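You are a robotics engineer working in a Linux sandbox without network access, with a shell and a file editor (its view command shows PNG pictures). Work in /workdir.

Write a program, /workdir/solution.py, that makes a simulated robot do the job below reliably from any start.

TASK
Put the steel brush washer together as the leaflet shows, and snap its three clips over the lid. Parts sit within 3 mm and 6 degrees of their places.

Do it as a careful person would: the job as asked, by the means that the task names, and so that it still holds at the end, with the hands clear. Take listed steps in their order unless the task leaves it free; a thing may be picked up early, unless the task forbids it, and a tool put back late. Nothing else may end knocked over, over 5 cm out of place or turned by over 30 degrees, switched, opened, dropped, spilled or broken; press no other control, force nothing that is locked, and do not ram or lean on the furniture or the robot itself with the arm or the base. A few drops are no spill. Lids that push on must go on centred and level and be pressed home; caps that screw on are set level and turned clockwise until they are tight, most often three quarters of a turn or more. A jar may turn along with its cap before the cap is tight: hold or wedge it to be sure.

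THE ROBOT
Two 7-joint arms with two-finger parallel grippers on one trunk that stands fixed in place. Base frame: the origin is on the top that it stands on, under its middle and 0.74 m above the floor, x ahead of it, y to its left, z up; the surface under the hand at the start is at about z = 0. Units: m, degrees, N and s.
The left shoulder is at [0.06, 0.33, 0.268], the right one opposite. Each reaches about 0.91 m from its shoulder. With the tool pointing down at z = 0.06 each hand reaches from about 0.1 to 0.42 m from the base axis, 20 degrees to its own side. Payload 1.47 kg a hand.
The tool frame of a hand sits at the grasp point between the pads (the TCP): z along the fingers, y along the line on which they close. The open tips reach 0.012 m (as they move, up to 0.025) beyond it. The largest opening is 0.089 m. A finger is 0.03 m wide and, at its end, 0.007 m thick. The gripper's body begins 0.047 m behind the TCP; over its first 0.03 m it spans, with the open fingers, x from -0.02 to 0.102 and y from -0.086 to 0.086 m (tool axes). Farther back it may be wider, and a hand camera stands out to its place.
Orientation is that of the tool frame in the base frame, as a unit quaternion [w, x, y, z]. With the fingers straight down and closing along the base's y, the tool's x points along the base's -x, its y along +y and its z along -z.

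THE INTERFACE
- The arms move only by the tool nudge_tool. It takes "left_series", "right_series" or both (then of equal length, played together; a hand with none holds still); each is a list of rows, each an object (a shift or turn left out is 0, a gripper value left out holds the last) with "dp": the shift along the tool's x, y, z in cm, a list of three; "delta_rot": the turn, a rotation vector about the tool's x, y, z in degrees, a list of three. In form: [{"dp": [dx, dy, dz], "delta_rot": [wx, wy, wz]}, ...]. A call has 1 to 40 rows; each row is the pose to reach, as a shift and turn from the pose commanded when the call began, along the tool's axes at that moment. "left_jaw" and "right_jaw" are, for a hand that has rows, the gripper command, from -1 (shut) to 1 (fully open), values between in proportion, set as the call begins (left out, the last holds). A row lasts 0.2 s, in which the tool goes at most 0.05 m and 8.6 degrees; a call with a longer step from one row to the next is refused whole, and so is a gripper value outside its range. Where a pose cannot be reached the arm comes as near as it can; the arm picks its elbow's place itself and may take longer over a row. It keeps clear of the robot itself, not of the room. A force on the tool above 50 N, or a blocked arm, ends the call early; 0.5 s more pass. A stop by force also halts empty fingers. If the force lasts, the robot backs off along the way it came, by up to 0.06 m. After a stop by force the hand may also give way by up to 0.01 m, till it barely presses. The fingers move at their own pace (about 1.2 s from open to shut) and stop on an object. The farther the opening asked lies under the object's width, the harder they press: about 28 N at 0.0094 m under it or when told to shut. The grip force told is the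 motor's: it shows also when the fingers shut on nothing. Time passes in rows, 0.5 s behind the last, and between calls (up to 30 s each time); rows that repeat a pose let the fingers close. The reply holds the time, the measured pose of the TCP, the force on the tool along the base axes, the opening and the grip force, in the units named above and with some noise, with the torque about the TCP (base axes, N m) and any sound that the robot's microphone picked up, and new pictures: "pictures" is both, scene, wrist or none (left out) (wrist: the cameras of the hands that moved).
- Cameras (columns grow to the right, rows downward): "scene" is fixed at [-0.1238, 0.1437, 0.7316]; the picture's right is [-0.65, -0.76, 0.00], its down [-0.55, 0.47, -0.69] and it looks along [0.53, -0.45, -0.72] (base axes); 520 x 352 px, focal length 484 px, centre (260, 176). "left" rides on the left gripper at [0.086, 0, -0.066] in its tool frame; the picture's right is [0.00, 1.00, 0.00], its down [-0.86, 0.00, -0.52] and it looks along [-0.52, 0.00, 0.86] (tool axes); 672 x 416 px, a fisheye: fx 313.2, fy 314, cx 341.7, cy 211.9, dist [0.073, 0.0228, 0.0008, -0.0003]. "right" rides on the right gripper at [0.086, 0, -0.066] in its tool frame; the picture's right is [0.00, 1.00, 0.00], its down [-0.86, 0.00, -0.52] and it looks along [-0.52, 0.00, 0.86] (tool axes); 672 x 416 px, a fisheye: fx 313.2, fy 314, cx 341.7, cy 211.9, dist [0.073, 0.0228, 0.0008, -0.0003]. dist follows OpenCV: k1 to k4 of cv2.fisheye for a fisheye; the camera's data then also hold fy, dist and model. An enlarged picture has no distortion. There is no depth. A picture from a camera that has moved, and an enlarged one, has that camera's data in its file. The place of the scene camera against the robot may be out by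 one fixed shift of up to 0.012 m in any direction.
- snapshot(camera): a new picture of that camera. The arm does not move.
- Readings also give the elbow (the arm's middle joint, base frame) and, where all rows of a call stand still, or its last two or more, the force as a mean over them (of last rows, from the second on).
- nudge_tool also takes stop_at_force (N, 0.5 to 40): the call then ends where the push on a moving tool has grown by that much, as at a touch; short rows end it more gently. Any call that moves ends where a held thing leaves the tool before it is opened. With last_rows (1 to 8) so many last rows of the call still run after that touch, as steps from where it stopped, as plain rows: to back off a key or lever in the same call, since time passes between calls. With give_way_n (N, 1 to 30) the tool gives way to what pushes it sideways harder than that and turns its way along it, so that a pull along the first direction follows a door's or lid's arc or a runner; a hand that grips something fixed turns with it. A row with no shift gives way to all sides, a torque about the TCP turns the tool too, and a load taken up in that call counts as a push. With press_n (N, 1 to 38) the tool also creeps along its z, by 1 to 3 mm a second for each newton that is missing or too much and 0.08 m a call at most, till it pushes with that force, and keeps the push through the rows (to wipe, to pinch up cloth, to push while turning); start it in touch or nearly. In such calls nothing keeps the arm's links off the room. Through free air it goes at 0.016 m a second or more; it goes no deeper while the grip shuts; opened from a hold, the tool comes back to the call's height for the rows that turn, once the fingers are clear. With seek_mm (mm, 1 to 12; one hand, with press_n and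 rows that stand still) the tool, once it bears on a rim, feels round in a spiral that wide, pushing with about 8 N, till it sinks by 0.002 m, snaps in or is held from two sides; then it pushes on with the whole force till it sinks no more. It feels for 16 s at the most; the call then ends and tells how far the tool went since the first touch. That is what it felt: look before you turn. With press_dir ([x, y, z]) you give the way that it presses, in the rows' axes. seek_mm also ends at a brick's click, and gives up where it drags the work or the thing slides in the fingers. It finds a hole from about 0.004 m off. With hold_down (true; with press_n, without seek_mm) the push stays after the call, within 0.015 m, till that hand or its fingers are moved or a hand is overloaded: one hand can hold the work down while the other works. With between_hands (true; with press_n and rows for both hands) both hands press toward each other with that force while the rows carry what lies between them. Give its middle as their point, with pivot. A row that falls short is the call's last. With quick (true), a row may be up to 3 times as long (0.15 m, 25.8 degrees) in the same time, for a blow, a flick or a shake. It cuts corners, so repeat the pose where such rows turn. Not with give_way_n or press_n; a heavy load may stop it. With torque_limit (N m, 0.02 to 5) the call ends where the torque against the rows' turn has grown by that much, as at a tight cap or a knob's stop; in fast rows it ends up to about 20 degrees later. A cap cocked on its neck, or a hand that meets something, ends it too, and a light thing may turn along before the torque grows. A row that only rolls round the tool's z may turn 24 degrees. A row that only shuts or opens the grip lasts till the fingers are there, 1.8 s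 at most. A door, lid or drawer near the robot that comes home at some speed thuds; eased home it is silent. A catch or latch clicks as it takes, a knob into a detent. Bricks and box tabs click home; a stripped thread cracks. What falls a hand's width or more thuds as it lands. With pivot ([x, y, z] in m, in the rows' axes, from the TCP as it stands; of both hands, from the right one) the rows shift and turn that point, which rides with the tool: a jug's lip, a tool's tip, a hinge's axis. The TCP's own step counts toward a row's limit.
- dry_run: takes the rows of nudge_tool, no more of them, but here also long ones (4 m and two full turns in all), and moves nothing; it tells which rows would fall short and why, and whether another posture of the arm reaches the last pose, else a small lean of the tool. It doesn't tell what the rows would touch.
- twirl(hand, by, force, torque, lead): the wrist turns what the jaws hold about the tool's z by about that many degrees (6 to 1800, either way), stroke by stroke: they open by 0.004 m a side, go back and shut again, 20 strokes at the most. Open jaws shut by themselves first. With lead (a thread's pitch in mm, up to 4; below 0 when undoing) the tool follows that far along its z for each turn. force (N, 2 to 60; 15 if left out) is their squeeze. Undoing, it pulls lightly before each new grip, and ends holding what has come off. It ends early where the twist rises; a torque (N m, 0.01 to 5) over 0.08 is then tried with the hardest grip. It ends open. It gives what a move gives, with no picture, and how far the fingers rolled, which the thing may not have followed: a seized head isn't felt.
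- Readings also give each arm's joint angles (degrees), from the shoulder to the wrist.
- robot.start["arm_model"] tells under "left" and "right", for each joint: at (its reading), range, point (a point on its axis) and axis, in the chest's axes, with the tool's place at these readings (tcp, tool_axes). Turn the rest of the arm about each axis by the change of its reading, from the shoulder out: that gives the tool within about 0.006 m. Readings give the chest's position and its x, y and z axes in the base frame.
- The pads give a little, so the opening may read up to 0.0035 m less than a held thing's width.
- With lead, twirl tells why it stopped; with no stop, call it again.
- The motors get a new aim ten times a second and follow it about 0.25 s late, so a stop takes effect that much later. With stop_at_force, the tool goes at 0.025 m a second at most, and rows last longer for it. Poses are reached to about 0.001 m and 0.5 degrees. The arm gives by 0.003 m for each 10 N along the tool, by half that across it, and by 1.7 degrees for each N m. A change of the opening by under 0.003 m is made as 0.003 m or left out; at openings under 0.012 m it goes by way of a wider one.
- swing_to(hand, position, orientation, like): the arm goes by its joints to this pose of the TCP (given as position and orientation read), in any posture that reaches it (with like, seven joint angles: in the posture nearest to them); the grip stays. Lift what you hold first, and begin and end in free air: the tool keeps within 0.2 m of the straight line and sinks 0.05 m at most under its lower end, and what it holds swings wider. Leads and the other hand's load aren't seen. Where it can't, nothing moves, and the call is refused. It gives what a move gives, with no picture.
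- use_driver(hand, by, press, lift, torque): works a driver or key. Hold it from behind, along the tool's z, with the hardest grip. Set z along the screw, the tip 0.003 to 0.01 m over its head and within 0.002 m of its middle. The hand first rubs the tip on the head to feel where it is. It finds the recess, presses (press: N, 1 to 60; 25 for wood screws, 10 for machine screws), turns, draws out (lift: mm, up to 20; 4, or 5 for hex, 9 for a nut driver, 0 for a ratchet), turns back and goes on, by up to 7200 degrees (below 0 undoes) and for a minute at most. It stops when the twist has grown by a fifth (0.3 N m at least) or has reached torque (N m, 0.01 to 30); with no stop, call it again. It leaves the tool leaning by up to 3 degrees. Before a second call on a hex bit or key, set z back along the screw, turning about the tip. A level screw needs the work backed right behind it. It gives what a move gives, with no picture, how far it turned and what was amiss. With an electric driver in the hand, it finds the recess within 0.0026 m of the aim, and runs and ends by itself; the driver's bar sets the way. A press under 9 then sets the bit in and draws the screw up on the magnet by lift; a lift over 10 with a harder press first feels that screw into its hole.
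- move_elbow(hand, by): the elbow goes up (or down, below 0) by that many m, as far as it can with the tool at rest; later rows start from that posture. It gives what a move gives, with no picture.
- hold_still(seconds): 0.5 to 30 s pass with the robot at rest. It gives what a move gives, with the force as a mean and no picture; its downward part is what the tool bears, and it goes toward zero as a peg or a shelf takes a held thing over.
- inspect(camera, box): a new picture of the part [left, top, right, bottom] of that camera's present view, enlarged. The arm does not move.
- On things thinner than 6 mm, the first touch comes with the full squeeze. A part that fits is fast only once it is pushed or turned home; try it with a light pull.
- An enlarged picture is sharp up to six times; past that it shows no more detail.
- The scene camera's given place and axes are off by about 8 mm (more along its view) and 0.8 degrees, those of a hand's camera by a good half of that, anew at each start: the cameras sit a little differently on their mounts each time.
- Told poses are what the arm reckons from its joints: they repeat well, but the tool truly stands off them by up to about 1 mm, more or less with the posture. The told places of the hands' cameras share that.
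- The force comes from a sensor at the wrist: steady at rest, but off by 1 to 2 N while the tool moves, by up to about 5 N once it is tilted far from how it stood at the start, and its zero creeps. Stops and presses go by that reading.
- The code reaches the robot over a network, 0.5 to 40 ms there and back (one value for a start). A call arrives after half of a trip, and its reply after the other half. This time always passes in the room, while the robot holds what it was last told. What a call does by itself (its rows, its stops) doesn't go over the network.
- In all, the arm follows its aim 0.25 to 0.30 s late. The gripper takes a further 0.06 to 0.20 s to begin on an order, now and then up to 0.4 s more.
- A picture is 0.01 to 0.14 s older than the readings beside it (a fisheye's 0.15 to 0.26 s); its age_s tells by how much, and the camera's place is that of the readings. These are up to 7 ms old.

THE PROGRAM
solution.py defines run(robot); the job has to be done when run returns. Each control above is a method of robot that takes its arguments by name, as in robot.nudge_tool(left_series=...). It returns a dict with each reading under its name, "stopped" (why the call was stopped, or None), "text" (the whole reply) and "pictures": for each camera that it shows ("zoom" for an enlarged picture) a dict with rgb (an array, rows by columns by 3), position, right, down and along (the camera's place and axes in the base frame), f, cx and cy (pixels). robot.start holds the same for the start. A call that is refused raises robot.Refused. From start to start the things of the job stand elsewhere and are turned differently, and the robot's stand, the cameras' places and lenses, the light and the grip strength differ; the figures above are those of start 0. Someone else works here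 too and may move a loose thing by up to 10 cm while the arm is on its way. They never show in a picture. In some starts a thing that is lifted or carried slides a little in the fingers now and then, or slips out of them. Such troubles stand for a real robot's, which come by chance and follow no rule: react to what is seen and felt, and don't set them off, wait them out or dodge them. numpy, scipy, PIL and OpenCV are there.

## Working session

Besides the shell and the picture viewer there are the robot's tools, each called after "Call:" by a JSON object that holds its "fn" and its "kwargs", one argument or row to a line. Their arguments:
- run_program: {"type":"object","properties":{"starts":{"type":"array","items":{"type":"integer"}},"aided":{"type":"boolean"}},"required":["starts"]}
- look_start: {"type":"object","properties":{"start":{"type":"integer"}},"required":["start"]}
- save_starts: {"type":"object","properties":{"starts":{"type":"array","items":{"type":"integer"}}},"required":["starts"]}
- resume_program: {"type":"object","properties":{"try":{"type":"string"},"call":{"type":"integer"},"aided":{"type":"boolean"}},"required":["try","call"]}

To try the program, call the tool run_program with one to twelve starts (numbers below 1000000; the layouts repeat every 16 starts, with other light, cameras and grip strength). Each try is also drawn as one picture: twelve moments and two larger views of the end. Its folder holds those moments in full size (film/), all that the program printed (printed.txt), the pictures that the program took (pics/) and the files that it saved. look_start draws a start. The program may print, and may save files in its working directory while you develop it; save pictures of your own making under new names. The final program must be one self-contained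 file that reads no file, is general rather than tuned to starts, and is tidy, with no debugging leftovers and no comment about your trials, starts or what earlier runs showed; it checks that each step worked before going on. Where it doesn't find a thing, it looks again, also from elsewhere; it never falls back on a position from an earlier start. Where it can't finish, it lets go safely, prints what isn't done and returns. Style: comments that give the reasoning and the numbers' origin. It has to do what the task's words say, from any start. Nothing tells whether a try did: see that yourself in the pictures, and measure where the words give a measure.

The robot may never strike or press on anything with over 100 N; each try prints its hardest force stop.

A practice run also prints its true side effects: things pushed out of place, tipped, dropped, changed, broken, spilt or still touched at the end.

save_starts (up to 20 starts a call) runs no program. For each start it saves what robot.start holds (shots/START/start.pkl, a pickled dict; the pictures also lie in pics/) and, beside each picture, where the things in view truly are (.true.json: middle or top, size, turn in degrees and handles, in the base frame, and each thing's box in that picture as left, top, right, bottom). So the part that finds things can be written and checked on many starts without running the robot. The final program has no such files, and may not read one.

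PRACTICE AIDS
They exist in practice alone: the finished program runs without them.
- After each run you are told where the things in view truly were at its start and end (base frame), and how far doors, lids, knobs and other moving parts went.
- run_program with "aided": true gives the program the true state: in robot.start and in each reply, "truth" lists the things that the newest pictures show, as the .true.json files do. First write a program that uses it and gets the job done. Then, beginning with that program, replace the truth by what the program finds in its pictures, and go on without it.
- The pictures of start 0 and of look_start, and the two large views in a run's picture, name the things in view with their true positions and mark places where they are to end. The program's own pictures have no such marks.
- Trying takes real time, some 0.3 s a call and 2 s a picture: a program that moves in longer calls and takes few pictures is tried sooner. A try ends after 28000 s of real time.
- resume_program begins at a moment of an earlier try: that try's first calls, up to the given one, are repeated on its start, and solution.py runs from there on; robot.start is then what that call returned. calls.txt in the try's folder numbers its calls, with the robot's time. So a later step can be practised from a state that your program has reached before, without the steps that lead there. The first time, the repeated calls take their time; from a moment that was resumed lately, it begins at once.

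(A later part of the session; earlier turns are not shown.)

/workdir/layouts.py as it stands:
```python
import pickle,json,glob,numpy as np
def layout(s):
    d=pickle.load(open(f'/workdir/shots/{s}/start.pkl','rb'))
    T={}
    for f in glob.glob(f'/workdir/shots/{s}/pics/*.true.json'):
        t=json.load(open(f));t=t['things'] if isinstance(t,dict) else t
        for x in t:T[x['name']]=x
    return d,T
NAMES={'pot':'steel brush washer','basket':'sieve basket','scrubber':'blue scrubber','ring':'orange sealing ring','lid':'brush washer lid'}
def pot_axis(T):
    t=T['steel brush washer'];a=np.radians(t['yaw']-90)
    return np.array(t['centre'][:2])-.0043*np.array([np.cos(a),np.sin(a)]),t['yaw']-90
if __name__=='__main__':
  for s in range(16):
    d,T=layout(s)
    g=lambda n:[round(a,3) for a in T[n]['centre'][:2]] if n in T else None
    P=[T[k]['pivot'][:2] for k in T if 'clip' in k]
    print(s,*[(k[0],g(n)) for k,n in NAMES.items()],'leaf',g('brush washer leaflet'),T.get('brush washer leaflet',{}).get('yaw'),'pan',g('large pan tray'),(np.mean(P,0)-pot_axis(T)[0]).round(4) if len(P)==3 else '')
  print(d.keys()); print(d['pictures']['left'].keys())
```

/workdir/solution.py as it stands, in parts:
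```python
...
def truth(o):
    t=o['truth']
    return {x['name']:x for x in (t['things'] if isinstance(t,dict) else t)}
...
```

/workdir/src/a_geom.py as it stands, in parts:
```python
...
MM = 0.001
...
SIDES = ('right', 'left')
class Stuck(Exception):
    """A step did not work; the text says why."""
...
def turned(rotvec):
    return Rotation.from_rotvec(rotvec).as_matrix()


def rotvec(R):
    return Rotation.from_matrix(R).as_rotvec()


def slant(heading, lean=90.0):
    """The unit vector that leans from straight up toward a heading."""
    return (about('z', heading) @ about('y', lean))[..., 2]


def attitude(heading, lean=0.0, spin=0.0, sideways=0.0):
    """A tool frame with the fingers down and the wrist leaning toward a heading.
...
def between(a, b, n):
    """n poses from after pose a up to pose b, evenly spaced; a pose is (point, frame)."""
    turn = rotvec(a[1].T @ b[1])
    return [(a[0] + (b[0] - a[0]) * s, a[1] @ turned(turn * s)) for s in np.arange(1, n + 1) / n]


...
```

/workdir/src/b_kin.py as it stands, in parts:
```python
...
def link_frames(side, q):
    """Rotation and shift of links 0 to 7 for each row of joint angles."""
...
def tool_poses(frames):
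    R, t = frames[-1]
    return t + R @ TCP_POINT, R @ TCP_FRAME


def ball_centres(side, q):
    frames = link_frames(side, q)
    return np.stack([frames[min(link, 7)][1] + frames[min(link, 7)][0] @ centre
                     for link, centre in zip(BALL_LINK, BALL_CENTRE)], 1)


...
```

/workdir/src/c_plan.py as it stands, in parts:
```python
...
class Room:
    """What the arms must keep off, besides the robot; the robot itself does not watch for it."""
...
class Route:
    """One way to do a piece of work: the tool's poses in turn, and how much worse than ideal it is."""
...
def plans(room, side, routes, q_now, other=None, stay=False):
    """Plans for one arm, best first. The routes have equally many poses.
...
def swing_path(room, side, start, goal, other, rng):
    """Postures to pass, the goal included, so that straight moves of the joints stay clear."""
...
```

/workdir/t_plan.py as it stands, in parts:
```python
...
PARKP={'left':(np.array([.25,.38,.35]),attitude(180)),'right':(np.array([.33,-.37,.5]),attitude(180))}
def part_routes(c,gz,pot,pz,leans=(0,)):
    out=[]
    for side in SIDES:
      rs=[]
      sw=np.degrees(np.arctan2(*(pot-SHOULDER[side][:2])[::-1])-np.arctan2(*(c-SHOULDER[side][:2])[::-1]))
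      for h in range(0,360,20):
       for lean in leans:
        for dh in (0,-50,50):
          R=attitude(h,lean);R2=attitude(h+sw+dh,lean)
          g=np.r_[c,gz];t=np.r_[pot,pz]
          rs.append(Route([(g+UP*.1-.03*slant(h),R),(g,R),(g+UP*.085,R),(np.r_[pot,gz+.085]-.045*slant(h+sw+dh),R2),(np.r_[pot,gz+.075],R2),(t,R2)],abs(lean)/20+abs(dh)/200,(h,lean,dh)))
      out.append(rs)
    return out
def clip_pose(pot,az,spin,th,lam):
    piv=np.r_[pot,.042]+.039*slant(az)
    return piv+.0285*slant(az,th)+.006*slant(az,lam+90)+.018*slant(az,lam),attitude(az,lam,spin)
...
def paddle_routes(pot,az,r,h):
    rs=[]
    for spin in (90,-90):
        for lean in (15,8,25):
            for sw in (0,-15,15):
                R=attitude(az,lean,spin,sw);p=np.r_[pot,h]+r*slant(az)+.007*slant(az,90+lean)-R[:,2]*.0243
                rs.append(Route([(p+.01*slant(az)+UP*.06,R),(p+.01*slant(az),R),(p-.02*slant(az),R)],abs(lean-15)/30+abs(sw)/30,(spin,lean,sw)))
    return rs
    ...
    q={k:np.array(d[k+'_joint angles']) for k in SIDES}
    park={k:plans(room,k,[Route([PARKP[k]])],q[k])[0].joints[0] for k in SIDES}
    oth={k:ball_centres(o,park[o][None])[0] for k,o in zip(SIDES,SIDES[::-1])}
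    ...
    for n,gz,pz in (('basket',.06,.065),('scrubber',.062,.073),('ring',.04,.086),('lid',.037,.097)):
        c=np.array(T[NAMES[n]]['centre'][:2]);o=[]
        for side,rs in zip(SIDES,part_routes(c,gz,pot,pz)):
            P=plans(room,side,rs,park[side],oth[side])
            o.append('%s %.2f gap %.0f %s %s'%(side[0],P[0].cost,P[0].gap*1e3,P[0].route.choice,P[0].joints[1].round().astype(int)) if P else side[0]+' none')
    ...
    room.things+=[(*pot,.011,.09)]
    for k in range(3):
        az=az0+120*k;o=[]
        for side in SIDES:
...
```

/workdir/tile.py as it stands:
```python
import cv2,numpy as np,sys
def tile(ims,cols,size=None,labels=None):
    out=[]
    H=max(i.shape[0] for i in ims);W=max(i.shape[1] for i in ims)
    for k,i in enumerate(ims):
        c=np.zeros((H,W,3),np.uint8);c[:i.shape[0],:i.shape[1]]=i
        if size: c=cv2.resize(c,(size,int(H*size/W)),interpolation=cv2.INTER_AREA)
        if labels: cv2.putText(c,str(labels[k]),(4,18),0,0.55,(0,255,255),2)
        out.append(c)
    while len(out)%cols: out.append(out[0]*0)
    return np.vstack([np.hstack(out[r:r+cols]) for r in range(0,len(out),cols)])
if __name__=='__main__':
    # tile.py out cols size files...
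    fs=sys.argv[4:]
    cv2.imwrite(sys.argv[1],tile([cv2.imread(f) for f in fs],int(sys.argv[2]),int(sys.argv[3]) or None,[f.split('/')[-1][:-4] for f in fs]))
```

```bash
cd /workdir && python3 - <<'EOF'
s=open('t_plan.py').read()
a=s.index('def part_routes');b=s.index('def clip_pose')
s=s[:a]+'''def part_routes(c,gz,pot,pz,leans=(0,)):
    out=[]
    for side in SIDES:
      rs=[];B=SHOULDER[side][:2]
      a0,a1=[np.degrees(np.arctan2(*(v-B)[::-1])) for v in (c,pot)];r0,r1=[np.linalg.norm(v-B) for v in (c,pot)]
      for h in range(0,360,20):
       for lean in leans:
        for dh in (0,-60,60):
          hs=[h+(a1-a0+dh)*s for s in (0,.3,.65,1)];R=[attitude(x,lean) for x in hs]
          g=np.r_[c,gz];t=np.r_[pot,pz];z=gz+.085
          via=[(np.r_[B,z]+slant(a0+(a1-a0)*s)*max(.22,r0+(r1-r0)*s),Rr) for s,Rr in zip((.3,.65),R[1:3])]
          rs.append(Route([(g+UP*.1,R[0]),(g,R[0]),(g+UP*.085,R[0]),*via,(np.r_[pot,z],R[3]),(t,R[3])],abs(lean)/20+abs(dh)/200,(h,lean,dh)))
      out.append(rs)
    return out
'''+s[b:]
s=s.replace("park={k:plans(room,k,[Route([PARKP[k]])],q[k])[0].joints[0] for k in SIDES}","park={'right':np.array([90,-5,-90,60,0,100,0.]),'left':np.array([-10,-20,0,100,0,100,-170.])}")
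s=s.replace("part_routes(c,gz,pot,pz))","part_routes(c,gz,pot,pz,LEANS if np.linalg.norm(c-SHOULDER['right'][:2])<.21 else (0,)))").replace("def part_routes","LEANS=(0,-12,12)\ndef part_routes")
s=s.replace("        c=np.array(T[NAMES[n]]['centre'][:2]);o=[]\n","        c=np.array(T[NAMES[n]]['centre'][:2]);o=[]\n        if np.linalg.norm(c-SHOULDER['right'][:2])>.26: continue\n")
s=s.replace("    for k in range(3):\n        az=az0","    for k in range(3 if s in(1,3,8,12,13) else 0):\n        az=az0")
s=s.replace("(p-.02*slant(az),R)]","(p-.006*slant(az),R)]")
open('t_plan.py','w').write(s)
EOF
export OMP_NUM_THREADS=1 OPENBLAS_NUM_THREADS=1; (python3 t_plan.py 0 1 3 6 7 8 > /tmp/p1.txt 2>&1 &) ; python3 t_plan.py 9 10 11 12 13 14 15 > /tmp/p2.txt 2>&1; sleep 15; cat /tmp/p1.txt /tmp/p2.txt | grep -v '   t '; python3 -c "
exec(''.join(open(f'src/{n}.py').read() for n in ('a_geom','b_kin','c_plan')))
for s,q in (('right',[90,-5,-90,60,0,100,0.]),('left',[-10,-20,0,100,0,100,-170.])): print(tool_poses(link_frames(s,np.array([q]))))"
```

```text
== 0 wall -0.55 [ 0.43 -0.09] [ 90.  -5. -90.  60.   0. 100.   0.]
   ring [ 0.208 -0.263] r 0.46 gap 46 (140, 0, 0) [ 119   28 -113  167 -132  -35    0] | l 0.18 gap 56 (140, 0, 0) [  76   40    0   92    0   48 -144]
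   lid [ 0.175 -0.454] r 1.05 gap 30 (80, 12, 0) [  80   22 -122  166 -155  -21   33] | l none
== 1 wall -0.60 [ 0.52 -0.  ] [ 90.  -5. -90.  60.   0. 100.   0.]
   ring [ 0.291 -0.353] r 0.38 gap 42 (120, 0, 0) [  66   25  -87  152 -135  -36    1] | l none
   clip  288 r 0.28 gap 27 (0, 0) | l none  || 0.81 right (90, 15, 0) (90, 15, 0) gaps 33 56 20
   clip   48 r 0.47 gap 30 (0, 0) | l 0.28 gap 26 (180, 0)  || 0.77 right (90, 15, 0) (-90, 15, 0) gaps 68 56 20
   clip  168 r 0.99 gap 30 (0, -8) | l 0.24 gap 40 (0, 0)  || 0.80 left (90, 15, 0) (90, 25, 0) gaps 68 56 30
== 3 wall -0.65 [ 0.47 -0.  ] [ 90.  -5. -90.  60.   0. 100.   0.]
   scrubber [ 0.191 -0.185] r 0.42 gap 39 (260, 0, 0) [124 -15 -66 155 155 -33   0] | l 0.17 gap 58 (140, 0, 0) [  75   25    1  114   -1   42 -144]
   ring [ 0.262 -0.45 ] r 0.40 gap 53 (200, 0, 0) [ 77 -27 -93 152 131 -38   6] | l none
   clip  185 r none | l none  || 0.77 left (-90, 15, 0) (90, 25, 0) gaps 68 49 30
   clip  305 r 0.48 gap 26 (180, 0) | l none  || 0.85 right (90, 15, 0) (90, 15, 0) gaps 51 56 20
   clip   65 r 0.49 gap 26 (180, 0) | l 0.31 gap 26 (180, 0)  || 1.04 left (90, 15, 0) (90, 15, 0) gaps 68 45 20
== 6 wall -0.50 [ 0.5  -0.07] [ 90.  -5. -90.  60.   0. 100.   0.]
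   ring [ 0.206 -0.151] r 0.42 gap 60 (180, 0, 0) [ 124   27  -88  152 -132  -37   -6] | l 0.18 gap 71 (140, 0, 0) [  61   23   13  121   -8   36 -141]
   lid [ 0.214 -0.406] r 1.05 gap 29 (80, 12, 0) [  83   33 -109  165 -137  -30   34] | l 1.23 gap 32 (60, 12, 0) [ 69  70  17  42  -8  60 138]
== 7 wall -0.70 [0.5 0. ] [ 90.  -5. -90.  60.   0. 100.   0.]
   scrubber [ 0.139 -0.512] r 0.44 gap 44 (80, 0, 0) [  34   16 -111  155 -153  -34   -1] | l none
   lid [ 0.278 -0.311] r 0.38 gap 69 (240, 0, 0) [109 -29 -88 156 128 -37   7] | l 0.20 gap 69 (140, 0, 0) [  73   54   -3   67    3   59 -150]
== 8 wall -0.50 [0.53 0.03] [ 90.  -5. -90.  60.   0. 100.   0.]
   ring [ 0.295 -0.255] r 0.39 gap 61 (160, 0, 0) [  81   20  -75  147 -143  -33   -5] | l 0.18 gap 62 (140, 0, 0) [  65   44    5   86   -4   51 -150]
   lid [ 0.181 -0.253] r 0.55 gap 26 (160, 0, 0) [ 151   16 -131  167 -153  -27   14] | l 0.18 gap 35 (120, 0, 0) [  66   39   14   97  -12   46 -154]
   clip   29 r 0.62 gap 26 (180, 0) | l 0.27 gap 26 (180, 0)  || 0.71 right (90, 25, 0) (-90, 15, 0) gaps 43 52 30
   clip  149 r 1.41 gap 17 (180, -8) | l 1.35 gap 17 (180, -8)  || 0.89 right (-90, 15, 0) (-90, 15, 0) gaps 31 56 20
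   clip  269 r 1.14 gap 22 (0, -8) | l 0.30 gap 40 (0, 0)  || 0.99 left (-90, 15, 0) (90, 25, 0) gaps 68 32 30
== 9 wall -0.50 [0.51 0.07] [ 90.  -5. -90.  60.   0. 100.   0.]
   scrubber [ 0.251 -0.25 ] r 0.43 gap 58 (140, 0, 0) [ 106   42 -104  159 -123  -50   -7] | l 0.18 gap 58 (140, 0, 0) [  76   38   -5   92    4   51 -151]
   ring [ 0.179 -0.26 ] r 0.80 gap 23 (80, 0, 0) [ 144   21 -130  169 -147  -29   82] | l 0.18 gap 30 (120, 0, 0) [  68   39   13   95  -11   47 -154]
== 10 wall -0.60 [0.51 0.09] [ 90.  -5. -90.  60.   0. 100.   0.]
   scrubber [ 0.211 -0.259] r 0.46 gap 50 (140, 0, 0) [ 121   35 -117  165 -132  -44    0] | l 0.18 gap 58 (140, 0, 0) [  75   37    1   93   -1   50 -144]
   ring [ 0.311 -0.333] r 0.37 gap 71 (140, 0, 0) [  63   22  -76  147 -141  -34   -6] | l 0.30 gap 71 (140, 0, 0) [  68   64    3   48   -3   67 -150]
   lid [ 0.147 -0.489] r 1.04 gap 30 (80, 12, 0) [  67   20 -129  166 -153  -19   14] | l none
== 11 wall -0.60 [ 0.47 -0.  ] [ 90.  -5. -90.  60.   0. 100.   0.]
   scrubber [ 0.127 -0.493] r 1.06 gap 33 (60, 12, 0) [  60   30 -127  165 -150  -29   25] | l none
   ring [ 0.245 -0.355] r 0.41 gap 61 (120, 0, 0) [  81   23 -104  161 -137  -33   -3] | l 0.32 gap 39 (140, 0, 0) [  73   65    4   48   -4   68 -144]
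== 12 wall -0.60 [0.5 0. ] [ 90.  -5. -90.  60.   0. 100.   0.]
   lid [ 0.178 -0.432] r 0.44 gap 40 (80, 0, 0) [  64   18 -120  165 -146  -28   12] | l none
   clip   31 r 0.84 gap 37 (0, 8) | l 0.26 gap 26 (180, 0)  || 0.72 right (90, 15, 0) (-90, 15, 0) gaps 68 56 20
   clip  151 r 0.68 gap 26 (0, 0) | l 0.26 gap 39 (0, 0)  || 0.84 left (90, 15, 0) (90, 25, 0) gaps 35 40 30
   clip  271 r 0.80 gap 19 (180, 0) | l 0.35 gap 40 (0, 0)  || 1.03 right (90, 25, 0) (90, 15, 0) gaps 74 56 30
== 13 wall -0.50 [ 0.48 -0.07] [ 90.  -5. -90.  60.   0. 100.   0.]
   ring [ 0.295 -0.255] r 0.39 gap 71 (160, 0, 0) [  81   20  -75  147 -143  -33   -5] | l 0.18 gap 71 (140, 0, 0) [  65   44    5   86   -4   51 -150]
   lid [ 0.151 -0.24 ] r 1.16 gap 28 (80, 12, 0) [ 137   38 -100  165 -135  -42   93] | l 0.41 gap 22 (100, 0, 0) [  40   49   50   99  -45   55 -152]
   clip  234 r 0.45 gap 32 (0, 0) | l 0.26 gap 40 (0, 0)  || 0.76 left (-90, 25, 0) (-90, 15, 0) gaps 47 45 30
   clip  354 r 1.39 gap 17 (180, -8) | l 1.17 gap 17 (180, -8)  || 0.84 right (90, 15, 0) (90, 15, 0) gaps 31 56 20
   clip  114 r 0.21 gap 40 (0, 0) | l 0.35 gap 26 (180, 0)  || 0.71 left (90, 15, 0) (90, 15, 0) gaps 68 30 20
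== 14 wall -0.50 [ 0.51 -0.05] [ 90.  -5. -90.  60.   0. 100.   0.]
   ring [ 0.295 -0.255] r 0.39 gap 71 (160, 0, 0) [  81   20  -75  147 -143  -33   -5] | l 0.18 gap 71 (140, 0, 0) [  65   44    5   86   -4   51 -150]
   lid [ 0.187 -0.238] r 0.47 gap 41 (160, 0, 0) [ 138   20 -118  166 -143  -29    5] | l 0.17 gap 49 (120, 0, 0) [  63   37   17  100  -14   45 -154]
== 15 wall -0.55 [ 0.52 -0.02] [ 90.  -5. -90.  60.   0. 100.   0.]
   basket [ 0.181 -0.193] r 0.46 gap 50 (180, 0, 0) [ 148   24 -115  160 -142  -37   -1] | l 0.17 gap 50 (120, 0, 0) [  54   28   25  112  -16   43 -152]
   lid [ 0.167 -0.297] r 2.00 gap 14 (60, 12, 0) [ 120   27 -104  166 -148  -35  104] | l 1.14 gap 24 (60, 12, 0) [ 67  41  14  96  -1  35 138]
(array([[ 0.52619091, -0.35836434,  0.59220595]]), array([[[ 9.39692621e-01,  2.33007540e-19,  3.42020143e-01],
        [-2.98090196e-02, -9.96194698e-01,  8.18996083e-02],
        [ 3.40718653e-01, -8.71557427e-02, -9.36116807e-01]]]))
(array([[0.40365938, 0.39059642, 0.4502831 ]]), array([[[-9.39692621e-01, -3.42020143e-01,  5.66441513e-17],
        [-3.42020143e-01,  9.39692621e-01,  5.35787043e-18],
        [-4.03570569e-17, -7.11603800e-18, -1.00000000e+00]]]))
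```

```bash
cd /workdir
cat > src/e_arm.py <<'EOF'


# ------------------------------------------------------------------ moving

FULL_OPENING = 0.0888
CAMERA_PLACE = np.array([0.086, 0.0, -0.066])   # in the tool frame
# Out of the way, each arm stands up in the plane of its own column, hand over the cards' height.
REST = {'right': np.array([90.0, -5, -90, 70, 0, 110, 120]),
        'left': np.array([-10.0, -25, 0, 105, 0, 100, -150])}


class Arm:
    """One arm with its readings. Moves start from the measured pose, so no error adds up."""

    def __init__(self, robot, side):
        self.robot, self.side = robot, side
        self.mount = None                       # the camera's offset from its told place
        self.lens = robot.start['pictures'][side]
        self.read(robot.start)
        # The camera's told axes in the tool frame.
        self.camera_axes = self.R.T @ np.column_stack([self.lens[k] for k in ('right', 'down', 'along')])

    def read(self, reply):
        w, x, y, z = reply[f'{self.side}_orientation']
        self.R = Rotation.from_quat([x, y, z, w]).as_matrix()
        self.p = np.array(reply[f'{self.side}_position'])
        self.q = np.array(reply[f'{self.side}_joint angles'])
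        self.force = np.array(reply[f'{self.side}_contact_force'])
        self.opening = reply[f'{self.side}_grip_width']
        return reply

    @property
    def pose(self):
        return self.p, self.R

    def balls(self):
        return ball_centres(self.side, self.q[None])[0]

    def series(self, poses):
        return [{'dp': (100 * self.R.T @ (p - self.p)).tolist(),
                 'delta_rot': np.degrees(rotvec(self.R.T @ R)).tolist()} for p, R in poses]

    def steps(self, poses, pace):
        """The way through the poses, cut into rows of at most pace and 6 degrees."""
        rows = [self.pose]
        for pose in poses:
            length = max(np.linalg.norm(pose[0] - rows[-1][0]) / pace,
                         np.degrees(np.linalg.norm(rotvec(rows[-1][1].T @ pose[1]))) / 6)
            rows += between(rows[-1], pose, int(length) + 1)
        return rows[1:]

    def move(self, *poses, pace=0.025, touch=None):
        """Go through the poses. With touch, go slowly, stop at that force and tell if it did."""
        rows = self.steps(poses, pace)
        rows += [rows[-1]] * 2                  # the arm lags its aim by more than a row
        options = {} if touch is None else {'stop_at_force': touch}
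        for k in range(0, len(rows), 40):
            reply = self.read(self.robot.nudge_tool(
                **{f'{self.side}_series': self.series(rows[k:k + 40])}, **options))
            if reply['stopped']:
                if touch is None:
                    raise Stuck(reply['stopped'])
                return True
        if np.linalg.norm(self.p - poses[-1][0]) > 0.012:
            raise Stuck(f'the {self.side} arm fell short')
        return False

    def reach(self, pose):
        """Go to a nearby pose and take out the millimetre or so by which the arm misses it."""
        for _ in range(4):
            if (np.linalg.norm(self.p - pose[0]) < 0.3 * MM
                    and np.linalg.norm(rotvec(self.R.T @ pose[1])) < np.radians(0.3)):
                break
            self.move(pose, pace=0.015)

    def shift(self, by, **options):
        return self.move((self.p + by, self.R), **options)

    def jaws(self, opening):
        """Set the opening; the rows outlast the fingers' travel, 1.2 s over all, and their delay."""
        rows = 3 + int(7 * abs(opening - self.opening) / FULL_OPENING)
        self.read(self.robot.nudge_tool(**{f'{self.side}_series': [{'dp': [0, 0, 0]}] * rows,
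                                           f'{self.side}_jaw': 2 * opening / FULL_OPENING - 1}))

    def can_follow(self, poses):
        """Ask the robot, which knows its own shape best, whether rows would reach the poses."""
        reply = self.robot.dry_run(**{f'{self.side}_series': self.series(poses)})
        return 'every row is in reach' in reply['text']

    def swing(self, goal):
        """Go to a posture, in hops so short that the robot's own way stays near the straight one."""
        hops = 1 + int(np.abs(goal - self.q).max() / 70)
        for q in np.linspace(self.q, goal, hops + 1)[1:]:
            (p,), (R,) = tool_poses(link_frames(self.side, q[None]))
            x, y, z, w = Rotation.from_matrix(R).as_quat().tolist()
            try:
                reply = self.read(self.robot.swing_to(hand=self.side, position=p.tolist(),
                                                      orientation=[w, x, y, z], like=q.tolist()))
            except self.robot.Refused as refusal:
                raise Stuck(f'swing refused: {refusal}') from None
            if reply['stopped']:
                raise Stuck(reply['stopped'])

    def view(self, point=None, radius=None):
        """A picture from the hand; given a point, an enlargement of what lies within radius of it."""
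        if point is None:
            return View(self.robot.snapshot(camera=self.side)['pictures'][self.side], self)
        told = dict(self.lens, position=self.p + self.R @ CAMERA_PLACE)
        told['right'], told['down'], told['along'] = (self.R @ self.camera_axes).T
        whole = View(told, self)
        centre, half = whole.project(point), radius * whole.scale(point)
        size = np.array(whole.rgb.shape[1::-1])
        box = np.r_[np.clip(centre - half, 0, size - 40), np.clip(centre + half, 40, size)]
        return View(self.robot.inspect(camera=self.side, box=[int(v) for v in box])['pictures']['zoom'], self)
EOF
cat > src/d_see.py <<'EOF'


class View:
    def __init__(self, picture, arm):
        self.picture, self.rgb = picture, picture['rgb']
        self.tool, self.opening = arm.pose, arm.opening
        self.set_mount(np.zeros(6) if arm.mount is None else arm.mount)

    def set_mount(self, mount):
        axes = np.column_stack([self.picture[k] for k in ('right', 'down', 'along')])
        self.position, self.axes = self.picture['position'] + axes @ mount[:3], axes @ turned(mount[3:])

    def project(self, points):
        lens = self.picture
        x, y, z = np.moveaxis((points - self.position) @ self.axes, -1, 0)
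        if 'dist' in lens:
            r = np.hypot(x, y) + 1e-9
            angle = np.arctan2(r, z)
            gain = angle * np.polyval([*lens['dist'][::-1], 1], angle ** 2) / r
        else:
            gain = 1 / np.maximum(z, 1e-3)
        return np.stack([lens['cx'] - 0.5 + lens['f'] * x * gain,
                         lens['cy'] - 0.5 + lens.get('fy', lens['f']) * y * gain], -1)

    def scale(self, point):
        return self.picture['f'] / np.linalg.norm(point - self.position)
EOF
cat > collect.py <<'EOF'

import pickle,time
NAMES={'pot':'steel brush washer','basket':'sieve basket','scrubber':'blue scrubber','ring':'orange sealing ring','lid':'brush washer lid'}
def run(robot):
    rng=np.random.default_rng(0);T={};out=[]
    def note(o):
        for x in o.get('truth',[]): T[x['name']]=x
    note(robot.start)
    snap,insp=robot.snapshot,robot.inspect
    class R:
        def __getattr__(s,k):
            f=getattr(robot,k)
            if k not in('snapshot','inspect'): return f
            def g(**kw):
                o=f(**kw);note(o);return o
            return g
    arms={k:Arm(R(),k) for k in SIDES};other={'left':arms['right'],'right':arms['left']}
    room=Room(-.5,np.array([.45,0]))
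    def go(a,q):
        for w in swing_path(room,a.side,a.q,q,other[a.side].balls(),rng):
            q0=a.q;a.swing(w);print('  swing',a.side,q0.round(),w.round(),(a.q-w).round())
    def visit(routes,sides=SIDES):
        P=[]
        for k in sides: P+=plans(room,k,routes,arms[k].q,ball_centres(other[k].side,REST[other[k].side][None])[0])[:3]
        P.sort(key=lambda p:p.cost)
        for p in P:
            a=arms[p.side];o=other[p.side]
            try:
                if abs(o.q-REST[o.side]).max()>15: go(o,REST[o.side])
                go(a,p.joints[0]);print('plan',p.side,p.cost,p.gap,p.route.choice,a.can_follow(p.route.poses[1:] or p.route.poses));return a,p
            except Stuck as e: print('STUCK',e)
    def keep(tag,v,a): out.append(dict(tag=tag,picture=v.picture,tool=v.tool,opening=v.opening,side=a.side,truth=dict(T)))
    for a in arms.values(): a.jaws(.012)
    for y in (-.39,-.15):
        rs=[]
        for h in range(0,360,30):
            Rr=attitude(h,-20);rs.append(Route([(np.array([.29,y,.39])-Rr@CAMERA_PLACE,Rr)],abs(np.sin(np.radians(h)))+(h<90 or h>270)*.5,(h,)))
        a,p=visit(rs,['right']);a.move(p.route.poses[0]);keep('survey',a.view(),a)
    room.wall=T['large pan tray']['centre'][1]-.697
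    L=T['brush washer leaflet'];an=np.radians(L['yaw']+90);c=np.array(L['centre'][:2])-.0965*np.array([np.cos(an),np.sin(an)]);k=-np.tan(an);room.card=np.array([c[0]-k*c[1],k])
    for n,name in NAMES.items():
        c=np.array(T[name]['centre']);rs=[]
        for h in range(0,360,20):
            for lean in (0,12,-12):
                if n=='pot': rs+=[Route([(np.r_[c[:2],z]-b*slant(h+d)+s*slant(h+d+90),attitude(h+d,lean)) for d,z,b,s in ((0,.16,.04,0),(70,.2,.03,.03),(140,.14,.05,-.02))],abs(lean)/20,(h,lean))]
                else: rs+=[Route([(np.r_[c[:2],.14]-.03*slant(h),attitude(h,lean))],abs(lean)/20,(h,lean))]
        a,p=visit(rs)
        for pose in p.route.poses:
            a.move(pose)
            if n!='pot' or pose is p.route.poses[0]: keep(n+'_wide',a.view(),a)
            keep(n,a.view(np.array(T[name]['centre']),.085 if n=='pot' else .055),a)
    for o in out: o['picture']=dict(o['picture'],rgb=cv2.imencode('.png',o['picture']['rgb'])[1])
    pickle.dump(out,open('data.pkl','wb'))
EOF
cat src/a_geom.py src/b_kin.py src/c_plan.py src/d_see.py src/e_arm.py collect.py > solution.py
```

```text
(no output)
```

Call:
{"fn": "run_program", "kwargs": {
  "starts": [0,3],
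  "aided": true
}}

```text
start 0: the program ran to its end; ended at 58 s after 47 calls; force stops 0; side effects: none; picture: runs/017_start0/film.png
truly, at the start (base frame, m): steel brush washer middle [0.353, -0.122, 0.033], turned 157.0 degrees; sieve basket middle [0.366, -0.306, 0.025], turned -175.0 degrees; blue scrubber middle [0.228, -0.121, 0.023], turned -69.0 degrees; orange sealing ring middle [0.208, -0.263, 0.018], turned -85.0 degrees; brush washer lid middle [0.175, -0.454, 0.015], turned 150.0 degrees; first toggle clip middle [0.374, -0.074, 0.033], turned to 115.0 degrees (shut 0.0, open 115.0); third toggle clip middle [0.385, -0.169, 0.033], turned to 115.0 degrees (shut 0.0, open 115.0); brush washer leaflet middle [0.553, -0.275, 0.133], turned -85.0 degrees; second toggle clip middle [0.298, -0.132, 0.033], turned to 115.0 degrees (shut 0.0, open 115.0); draining tray middle [0.252, -0.299, 0.007], turned -85.0 degrees; violet watercolour pan middle [0.257, 0.077, 0.012], turned -96.0 degrees; three well mixing dish middle [0.327, 0.147, 0.014], turned -90.0 degrees; black watercolour pan middle [0.257, 0.125, 0.012], turned -87.0 degrees; scarlet watercolour pan middle [0.193, 0.076, 0.012], turned -85.0 degrees; large pan tray middle [0.265, 0.147, 0.005], turned -90.0 degrees; maroon watercolour pan middle [0.257, 0.171, 0.012], turned -92.0 degrees
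truly, at the end (base frame, m): steel brush washer middle [0.353, -0.122, 0.033], turned 157.0 degrees; sieve basket middle [0.366, -0.306, 0.025], turned -175.0 degrees; blue scrubber middle [0.228, -0.121, 0.023], turned -69.0 degrees; orange sealing ring middle [0.208, -0.263, 0.018], turned -85.0 degrees; brush washer lid middle [0.175, -0.454, 0.015], turned 150.0 degrees; draining tray middle [0.252, -0.299, 0.007], turned -85.0 degrees; second toggle clip middle [0.298, -0.132, 0.033], turned to 115.0 degrees (shut 0.0, open 115.0); third toggle clip middle [0.385, -0.169, 0.033], turned to 115.0 degrees (shut 0.0, open 115.0); brush washer leaflet middle [0.553, -0.275, 0.133], turned -85.0 degrees; colour chart middle [0.584, 0.41, 0.133], turned -90.0 degrees; first toggle clip middle [0.374, -0.074, 0.033], turned to 115.0 degrees (shut 0.0, open 115.0)
truly, parts that move: first toggle clip turns from 0 (shut) to 115 (open) degrees: 115 at the start, 115 to 115 on the way, 115 at the end; third toggle clip turns from 0 (shut) to 115 (open) degrees: 115 at the start, 115 to 115 on the way, 115 at the end; second toggle clip turns from 0 (shut) to 115 (open) degrees: 115 at the start, 115 to 115 on the way, 115 at the end
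  swing left [  42.   19.    5.   80.   -2.   81. -133.] [ -10.  -25.    0.  105.    0.  100. -150.] [-1.  0.  1. -0.  0.  0. -0.]
  swing right [-60. -61.  23. 137.  21. 100. 136.] [-86. -44.  56. 121.  21. 103. 138.] [ 1.  1. -0.  0. -1. -0.  1.]
plan right 0.08010748011325257 0.05799999999999996 (180,) True
  swing right [-84. -42.  55. 121.  21. 102. 139.] [-72. -58.  62. 112.  43. 119. 162.] [ 1.  2.  0.  0. -1. -1.  1.]
plan right 0.18498235455389475 0.0713025126376826 (180,) True
  swing right [-71. -56.  62. 112.  42. 118. 163.] [-52. -47.  76. 134.  49.  70. 156.] [ 0.  1.  0. -0. -1. -1.  1.]
plan right 0.10590238687643404 0.07816919042449168 (200, 0) True
  swing right [ -9. -35.  50. 153.  32.  55.  35.] [-24. -35.  34. 159.  23.  54.  30.] [ 0. -0. -0.  0.  0. -0.  0.]
plan right 0.0435631233391065 0.08757630382974806 (320, 0) True
  swing right [-24. -35.  34. 159.  23.  54.  30.] [ 27. -45.  31. 165.  26.  59.  36.] [ 0.  0.  0. -0. -0.  0.  0.]
plan right 0.06909462174616154 0.0693552821370257 (0, 0) True
  swing right [ 27. -45.  31. 165.  25.  59.  36.] [ 90.  -5. -90.  70.   0. 110. 120.] [ 2. -1. -1. -0. -1.  0.  0.]
  swing left [ -11.  -25.    1.  105.    0.  100. -150.] [  71.   37.    4.   79.   -3.   64. -144.] [-0. -0.  0.  0. -0. -0.  0.]
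plan left 0.182884088188526 0.06900027837101624 (140, 0) True
  swing left [  71.   37.    4.   79.   -3.   64. -144.] [ -10.  -25.    0.  105.    0.  100. -150.] [-1.  0.  1. -0.  0.  0. -0.]
  swing right [ 92.  -6. -91.  70.  -1. 110. 120.] [ 49. -14. -30. 141. 130. -15.  -3.] [-2.  0.  2.  0.  1.  1. -1.]
  swing right [ 47. -14. -29. 141. 131. -14.  -4.] [ 11. -26. -36. 153. 160. -50. -30.] [ 1. -0. -1. -0. -0. -0.  1.]
plan right 0.5939482561559105 0.032229472083785 (200, 0) True

start 3: the program ran to its end; ended at 54 s after 47 calls; force stops 0; side effects: none; picture: runs/017_start3/film.png
truly, at the start (base frame, m): steel brush washer middle [0.256, -0.275, 0.033], turned -85.0 degrees; sieve basket middle [0.373, -0.156, 0.025], turned -29.0 degrees; blue scrubber middle [0.191, -0.185, 0.023], turned 136.0 degrees; orange sealing ring middle [0.262, -0.45, 0.018], turned -112.0 degrees; brush washer lid middle [0.165, -0.574, 0.016], turned -30.0 degrees; draining tray middle [0.284, -0.502, 0.007], turned -112.0 degrees; brush washer leaflet middle [0.564, -0.353, 0.133], turned -90.0 degrees; three well mixing dish middle [0.327, 0.047, 0.014], turned -90.0 degrees; second toggle clip middle [0.291, -0.32, 0.033], turned to 115.0 degrees (shut 0.0, open 115.0); violet watercolour pan middle [0.257, -0.023, 0.012], turned -96.0 degrees; black watercolour pan middle [0.257, 0.026, 0.012], turned -87.0 degrees; large pan tray middle [0.265, 0.047, 0.005], turned -90.0 degrees; maroon watercolour pan middle [0.257, 0.071, 0.012], turned -92.0 degrees; forest watercolour pan middle [0.257, 0.115, 0.012], turned -97.0 degrees; first toggle clip middle [0.204, -0.279, 0.033], turned to 115.0 degrees (shut 0.0, open 115.0); third toggle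 clip middle [0.283, -0.225, 0.033], turned to 115.0 degrees (shut 0.0, open 115.0)
truly, at the end (base frame, m): steel brush washer middle [0.256, -0.275, 0.033], turned -85.0 degrees; sieve basket middle [0.373, -0.156, 0.025], turned -29.0 degrees; blue scrubber middle [0.191, -0.185, 0.023], turned 136.0 degrees; orange sealing ring middle [0.262, -0.45, 0.018], turned -112.0 degrees; brush washer lid middle [0.165, -0.574, 0.016], turned -30.0 degrees; draining tray middle [0.284, -0.502, 0.007], turned -112.0 degrees; second toggle clip middle [0.291, -0.32, 0.033], turned to 115.0 degrees (shut 0.0, open 115.0); first toggle clip middle [0.204, -0.279, 0.033], turned to 115.0 degrees (shut 0.0, open 115.0); third toggle clip middle [0.283, -0.225, 0.033], turned to 115.0 degrees (shut 0.0, open 115.0); colour chart middle [0.584, 0.31, 0.133], turned -90.0 degrees; brush washer leaflet middle [0.564, -0.353, 0.133], turned -90.0 degrees
truly, parts that move: second toggle clip turns from 0 (shut) to 115 (open) degrees: 115 at the start, 115 to 115 on the way, 115 at the end; first toggle clip turns from 0 (shut) to 115 (open) degrees: 115 at the start, 115 to 115 on the way, 115 at the end; third toggle clip turns from 0 (shut) to 115 (open) degrees: 115 at the start, 115 to 115 on the way, 115 at the end
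  swing left [  31.    8.   10.   94.   -1.   78. -140.] [ -10.  -25.    0.  105.    0.  100. -150.] [-1.  0.  1. -0.  0.  0.  0.]
  swing right [-58. -24.  22. 127.   9.  76. 140.] [-58. -26.  40. 122.   8.  97. 156.] [ 1.  0. -1.  0. -0. -0.  0.]
plan right 0.05163770346272451 0.05800000000000003 (180,) True
  swing right [-56. -25.  39. 122.   8.  97. 156.] [-72. -58.  62. 112.  43. 119. 162.] [ 1.  1.  0.  0. -1. -1.  1.]
plan right 0.21725458047387283 0.0713025126376826 (180,) True
  swing right [-71. -56.  62. 112.  42. 118. 163.] [ 90.  -5. -90.  70.   0. 110. 120.] [ 2. -0. -1. -0. -0.  0.  0.]
  swing left [ -11.  -25.    1.  105.    0.  100. -150.] [  71.   45.   -1.   63.    1.   72. -150.] [-1. -0.  2.  0. -1. -0.  0.]
plan left 0.18589885770222347 0.0670175579199632 (140, 0) True
  swing left [ 93.  28. -23.  96.  13.  58. -15.] [ 83.  23. -30. 106.  13.  55. -12.] [-0. -0.  0.  0. -0. -0.  0.]
plan left 0.031310366894250506 0.14179594996744382 (300, 0) True
  swing left [ 83.  22. -29. 106.  13.  55. -12.] [108.  14. -35. 117.  10.  51. -12.] [-4. -1.  4.  0. -2. -0.  1.]
plan left 0.047501546794104454 0.08702771766846351 (280, 0) True
  swing left [104.  14. -30. 117.   9.  52. -11.] [ -10.  -25.    0.  105.    0.  100. -150.] [-1.  0.  1. -0.  0.  0. -0.]
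  swing right [ 92.  -5. -91.  70.  -0. 110. 120.] [ 105.   52. -132.  162.   40.   65.  120.] [ 2. -1. -2.  0. -1. -1.  1.]
plan right 0.24066716412356223 0.09103598586190624 (180, 0) True
  swing right [ 107.   51. -133.  162.   38.   64.  122.] [  77.   46. -137.  161.   34.   60.   72.] [-3.  2.  3. -1.  3.  2. -2.]
plan right 0.08054260965008168 0.032794751113808494 (200, 0) True
```

```bash
cd /workdir && sed -i "s/;print('  swing',a.side,q0.round(),w.round(),(a.q-w).round())//; s/;print('plan',p.side,p.cost,p.gap,p.route.choice,a.can_follow(p.route.poses\[1:\] or p.route.poses))//" collect.py && cat src/a_geom.py src/b_kin.py src/c_plan.py src/d_see.py src/e_arm.py collect.py > solution.py; cat > data.py <<'EOF'
import pickle,glob,cv2,numpy as np
def load(run):
    D=pickle.load(open(run+'/data.pkl','rb'))
    for o in D: o['picture']['rgb']=cv2.imdecode(o['picture']['rgb'],1)
    return D
EOF
python3 - <<'EOF'
from data import *
from tile import tile
ims=[];lab=[]
for r in ('runs/017_start0','runs/017_start3'):
    for o in load(r):
        if 'wide' not in o['tag']: ims.append(o['picture']['rgb'][...,::-1]);lab.append(o['tag'])
cv2.imwrite('pics/a.png',tile(ims,6,320,lab))
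EOF
```

```text
(no output)
```

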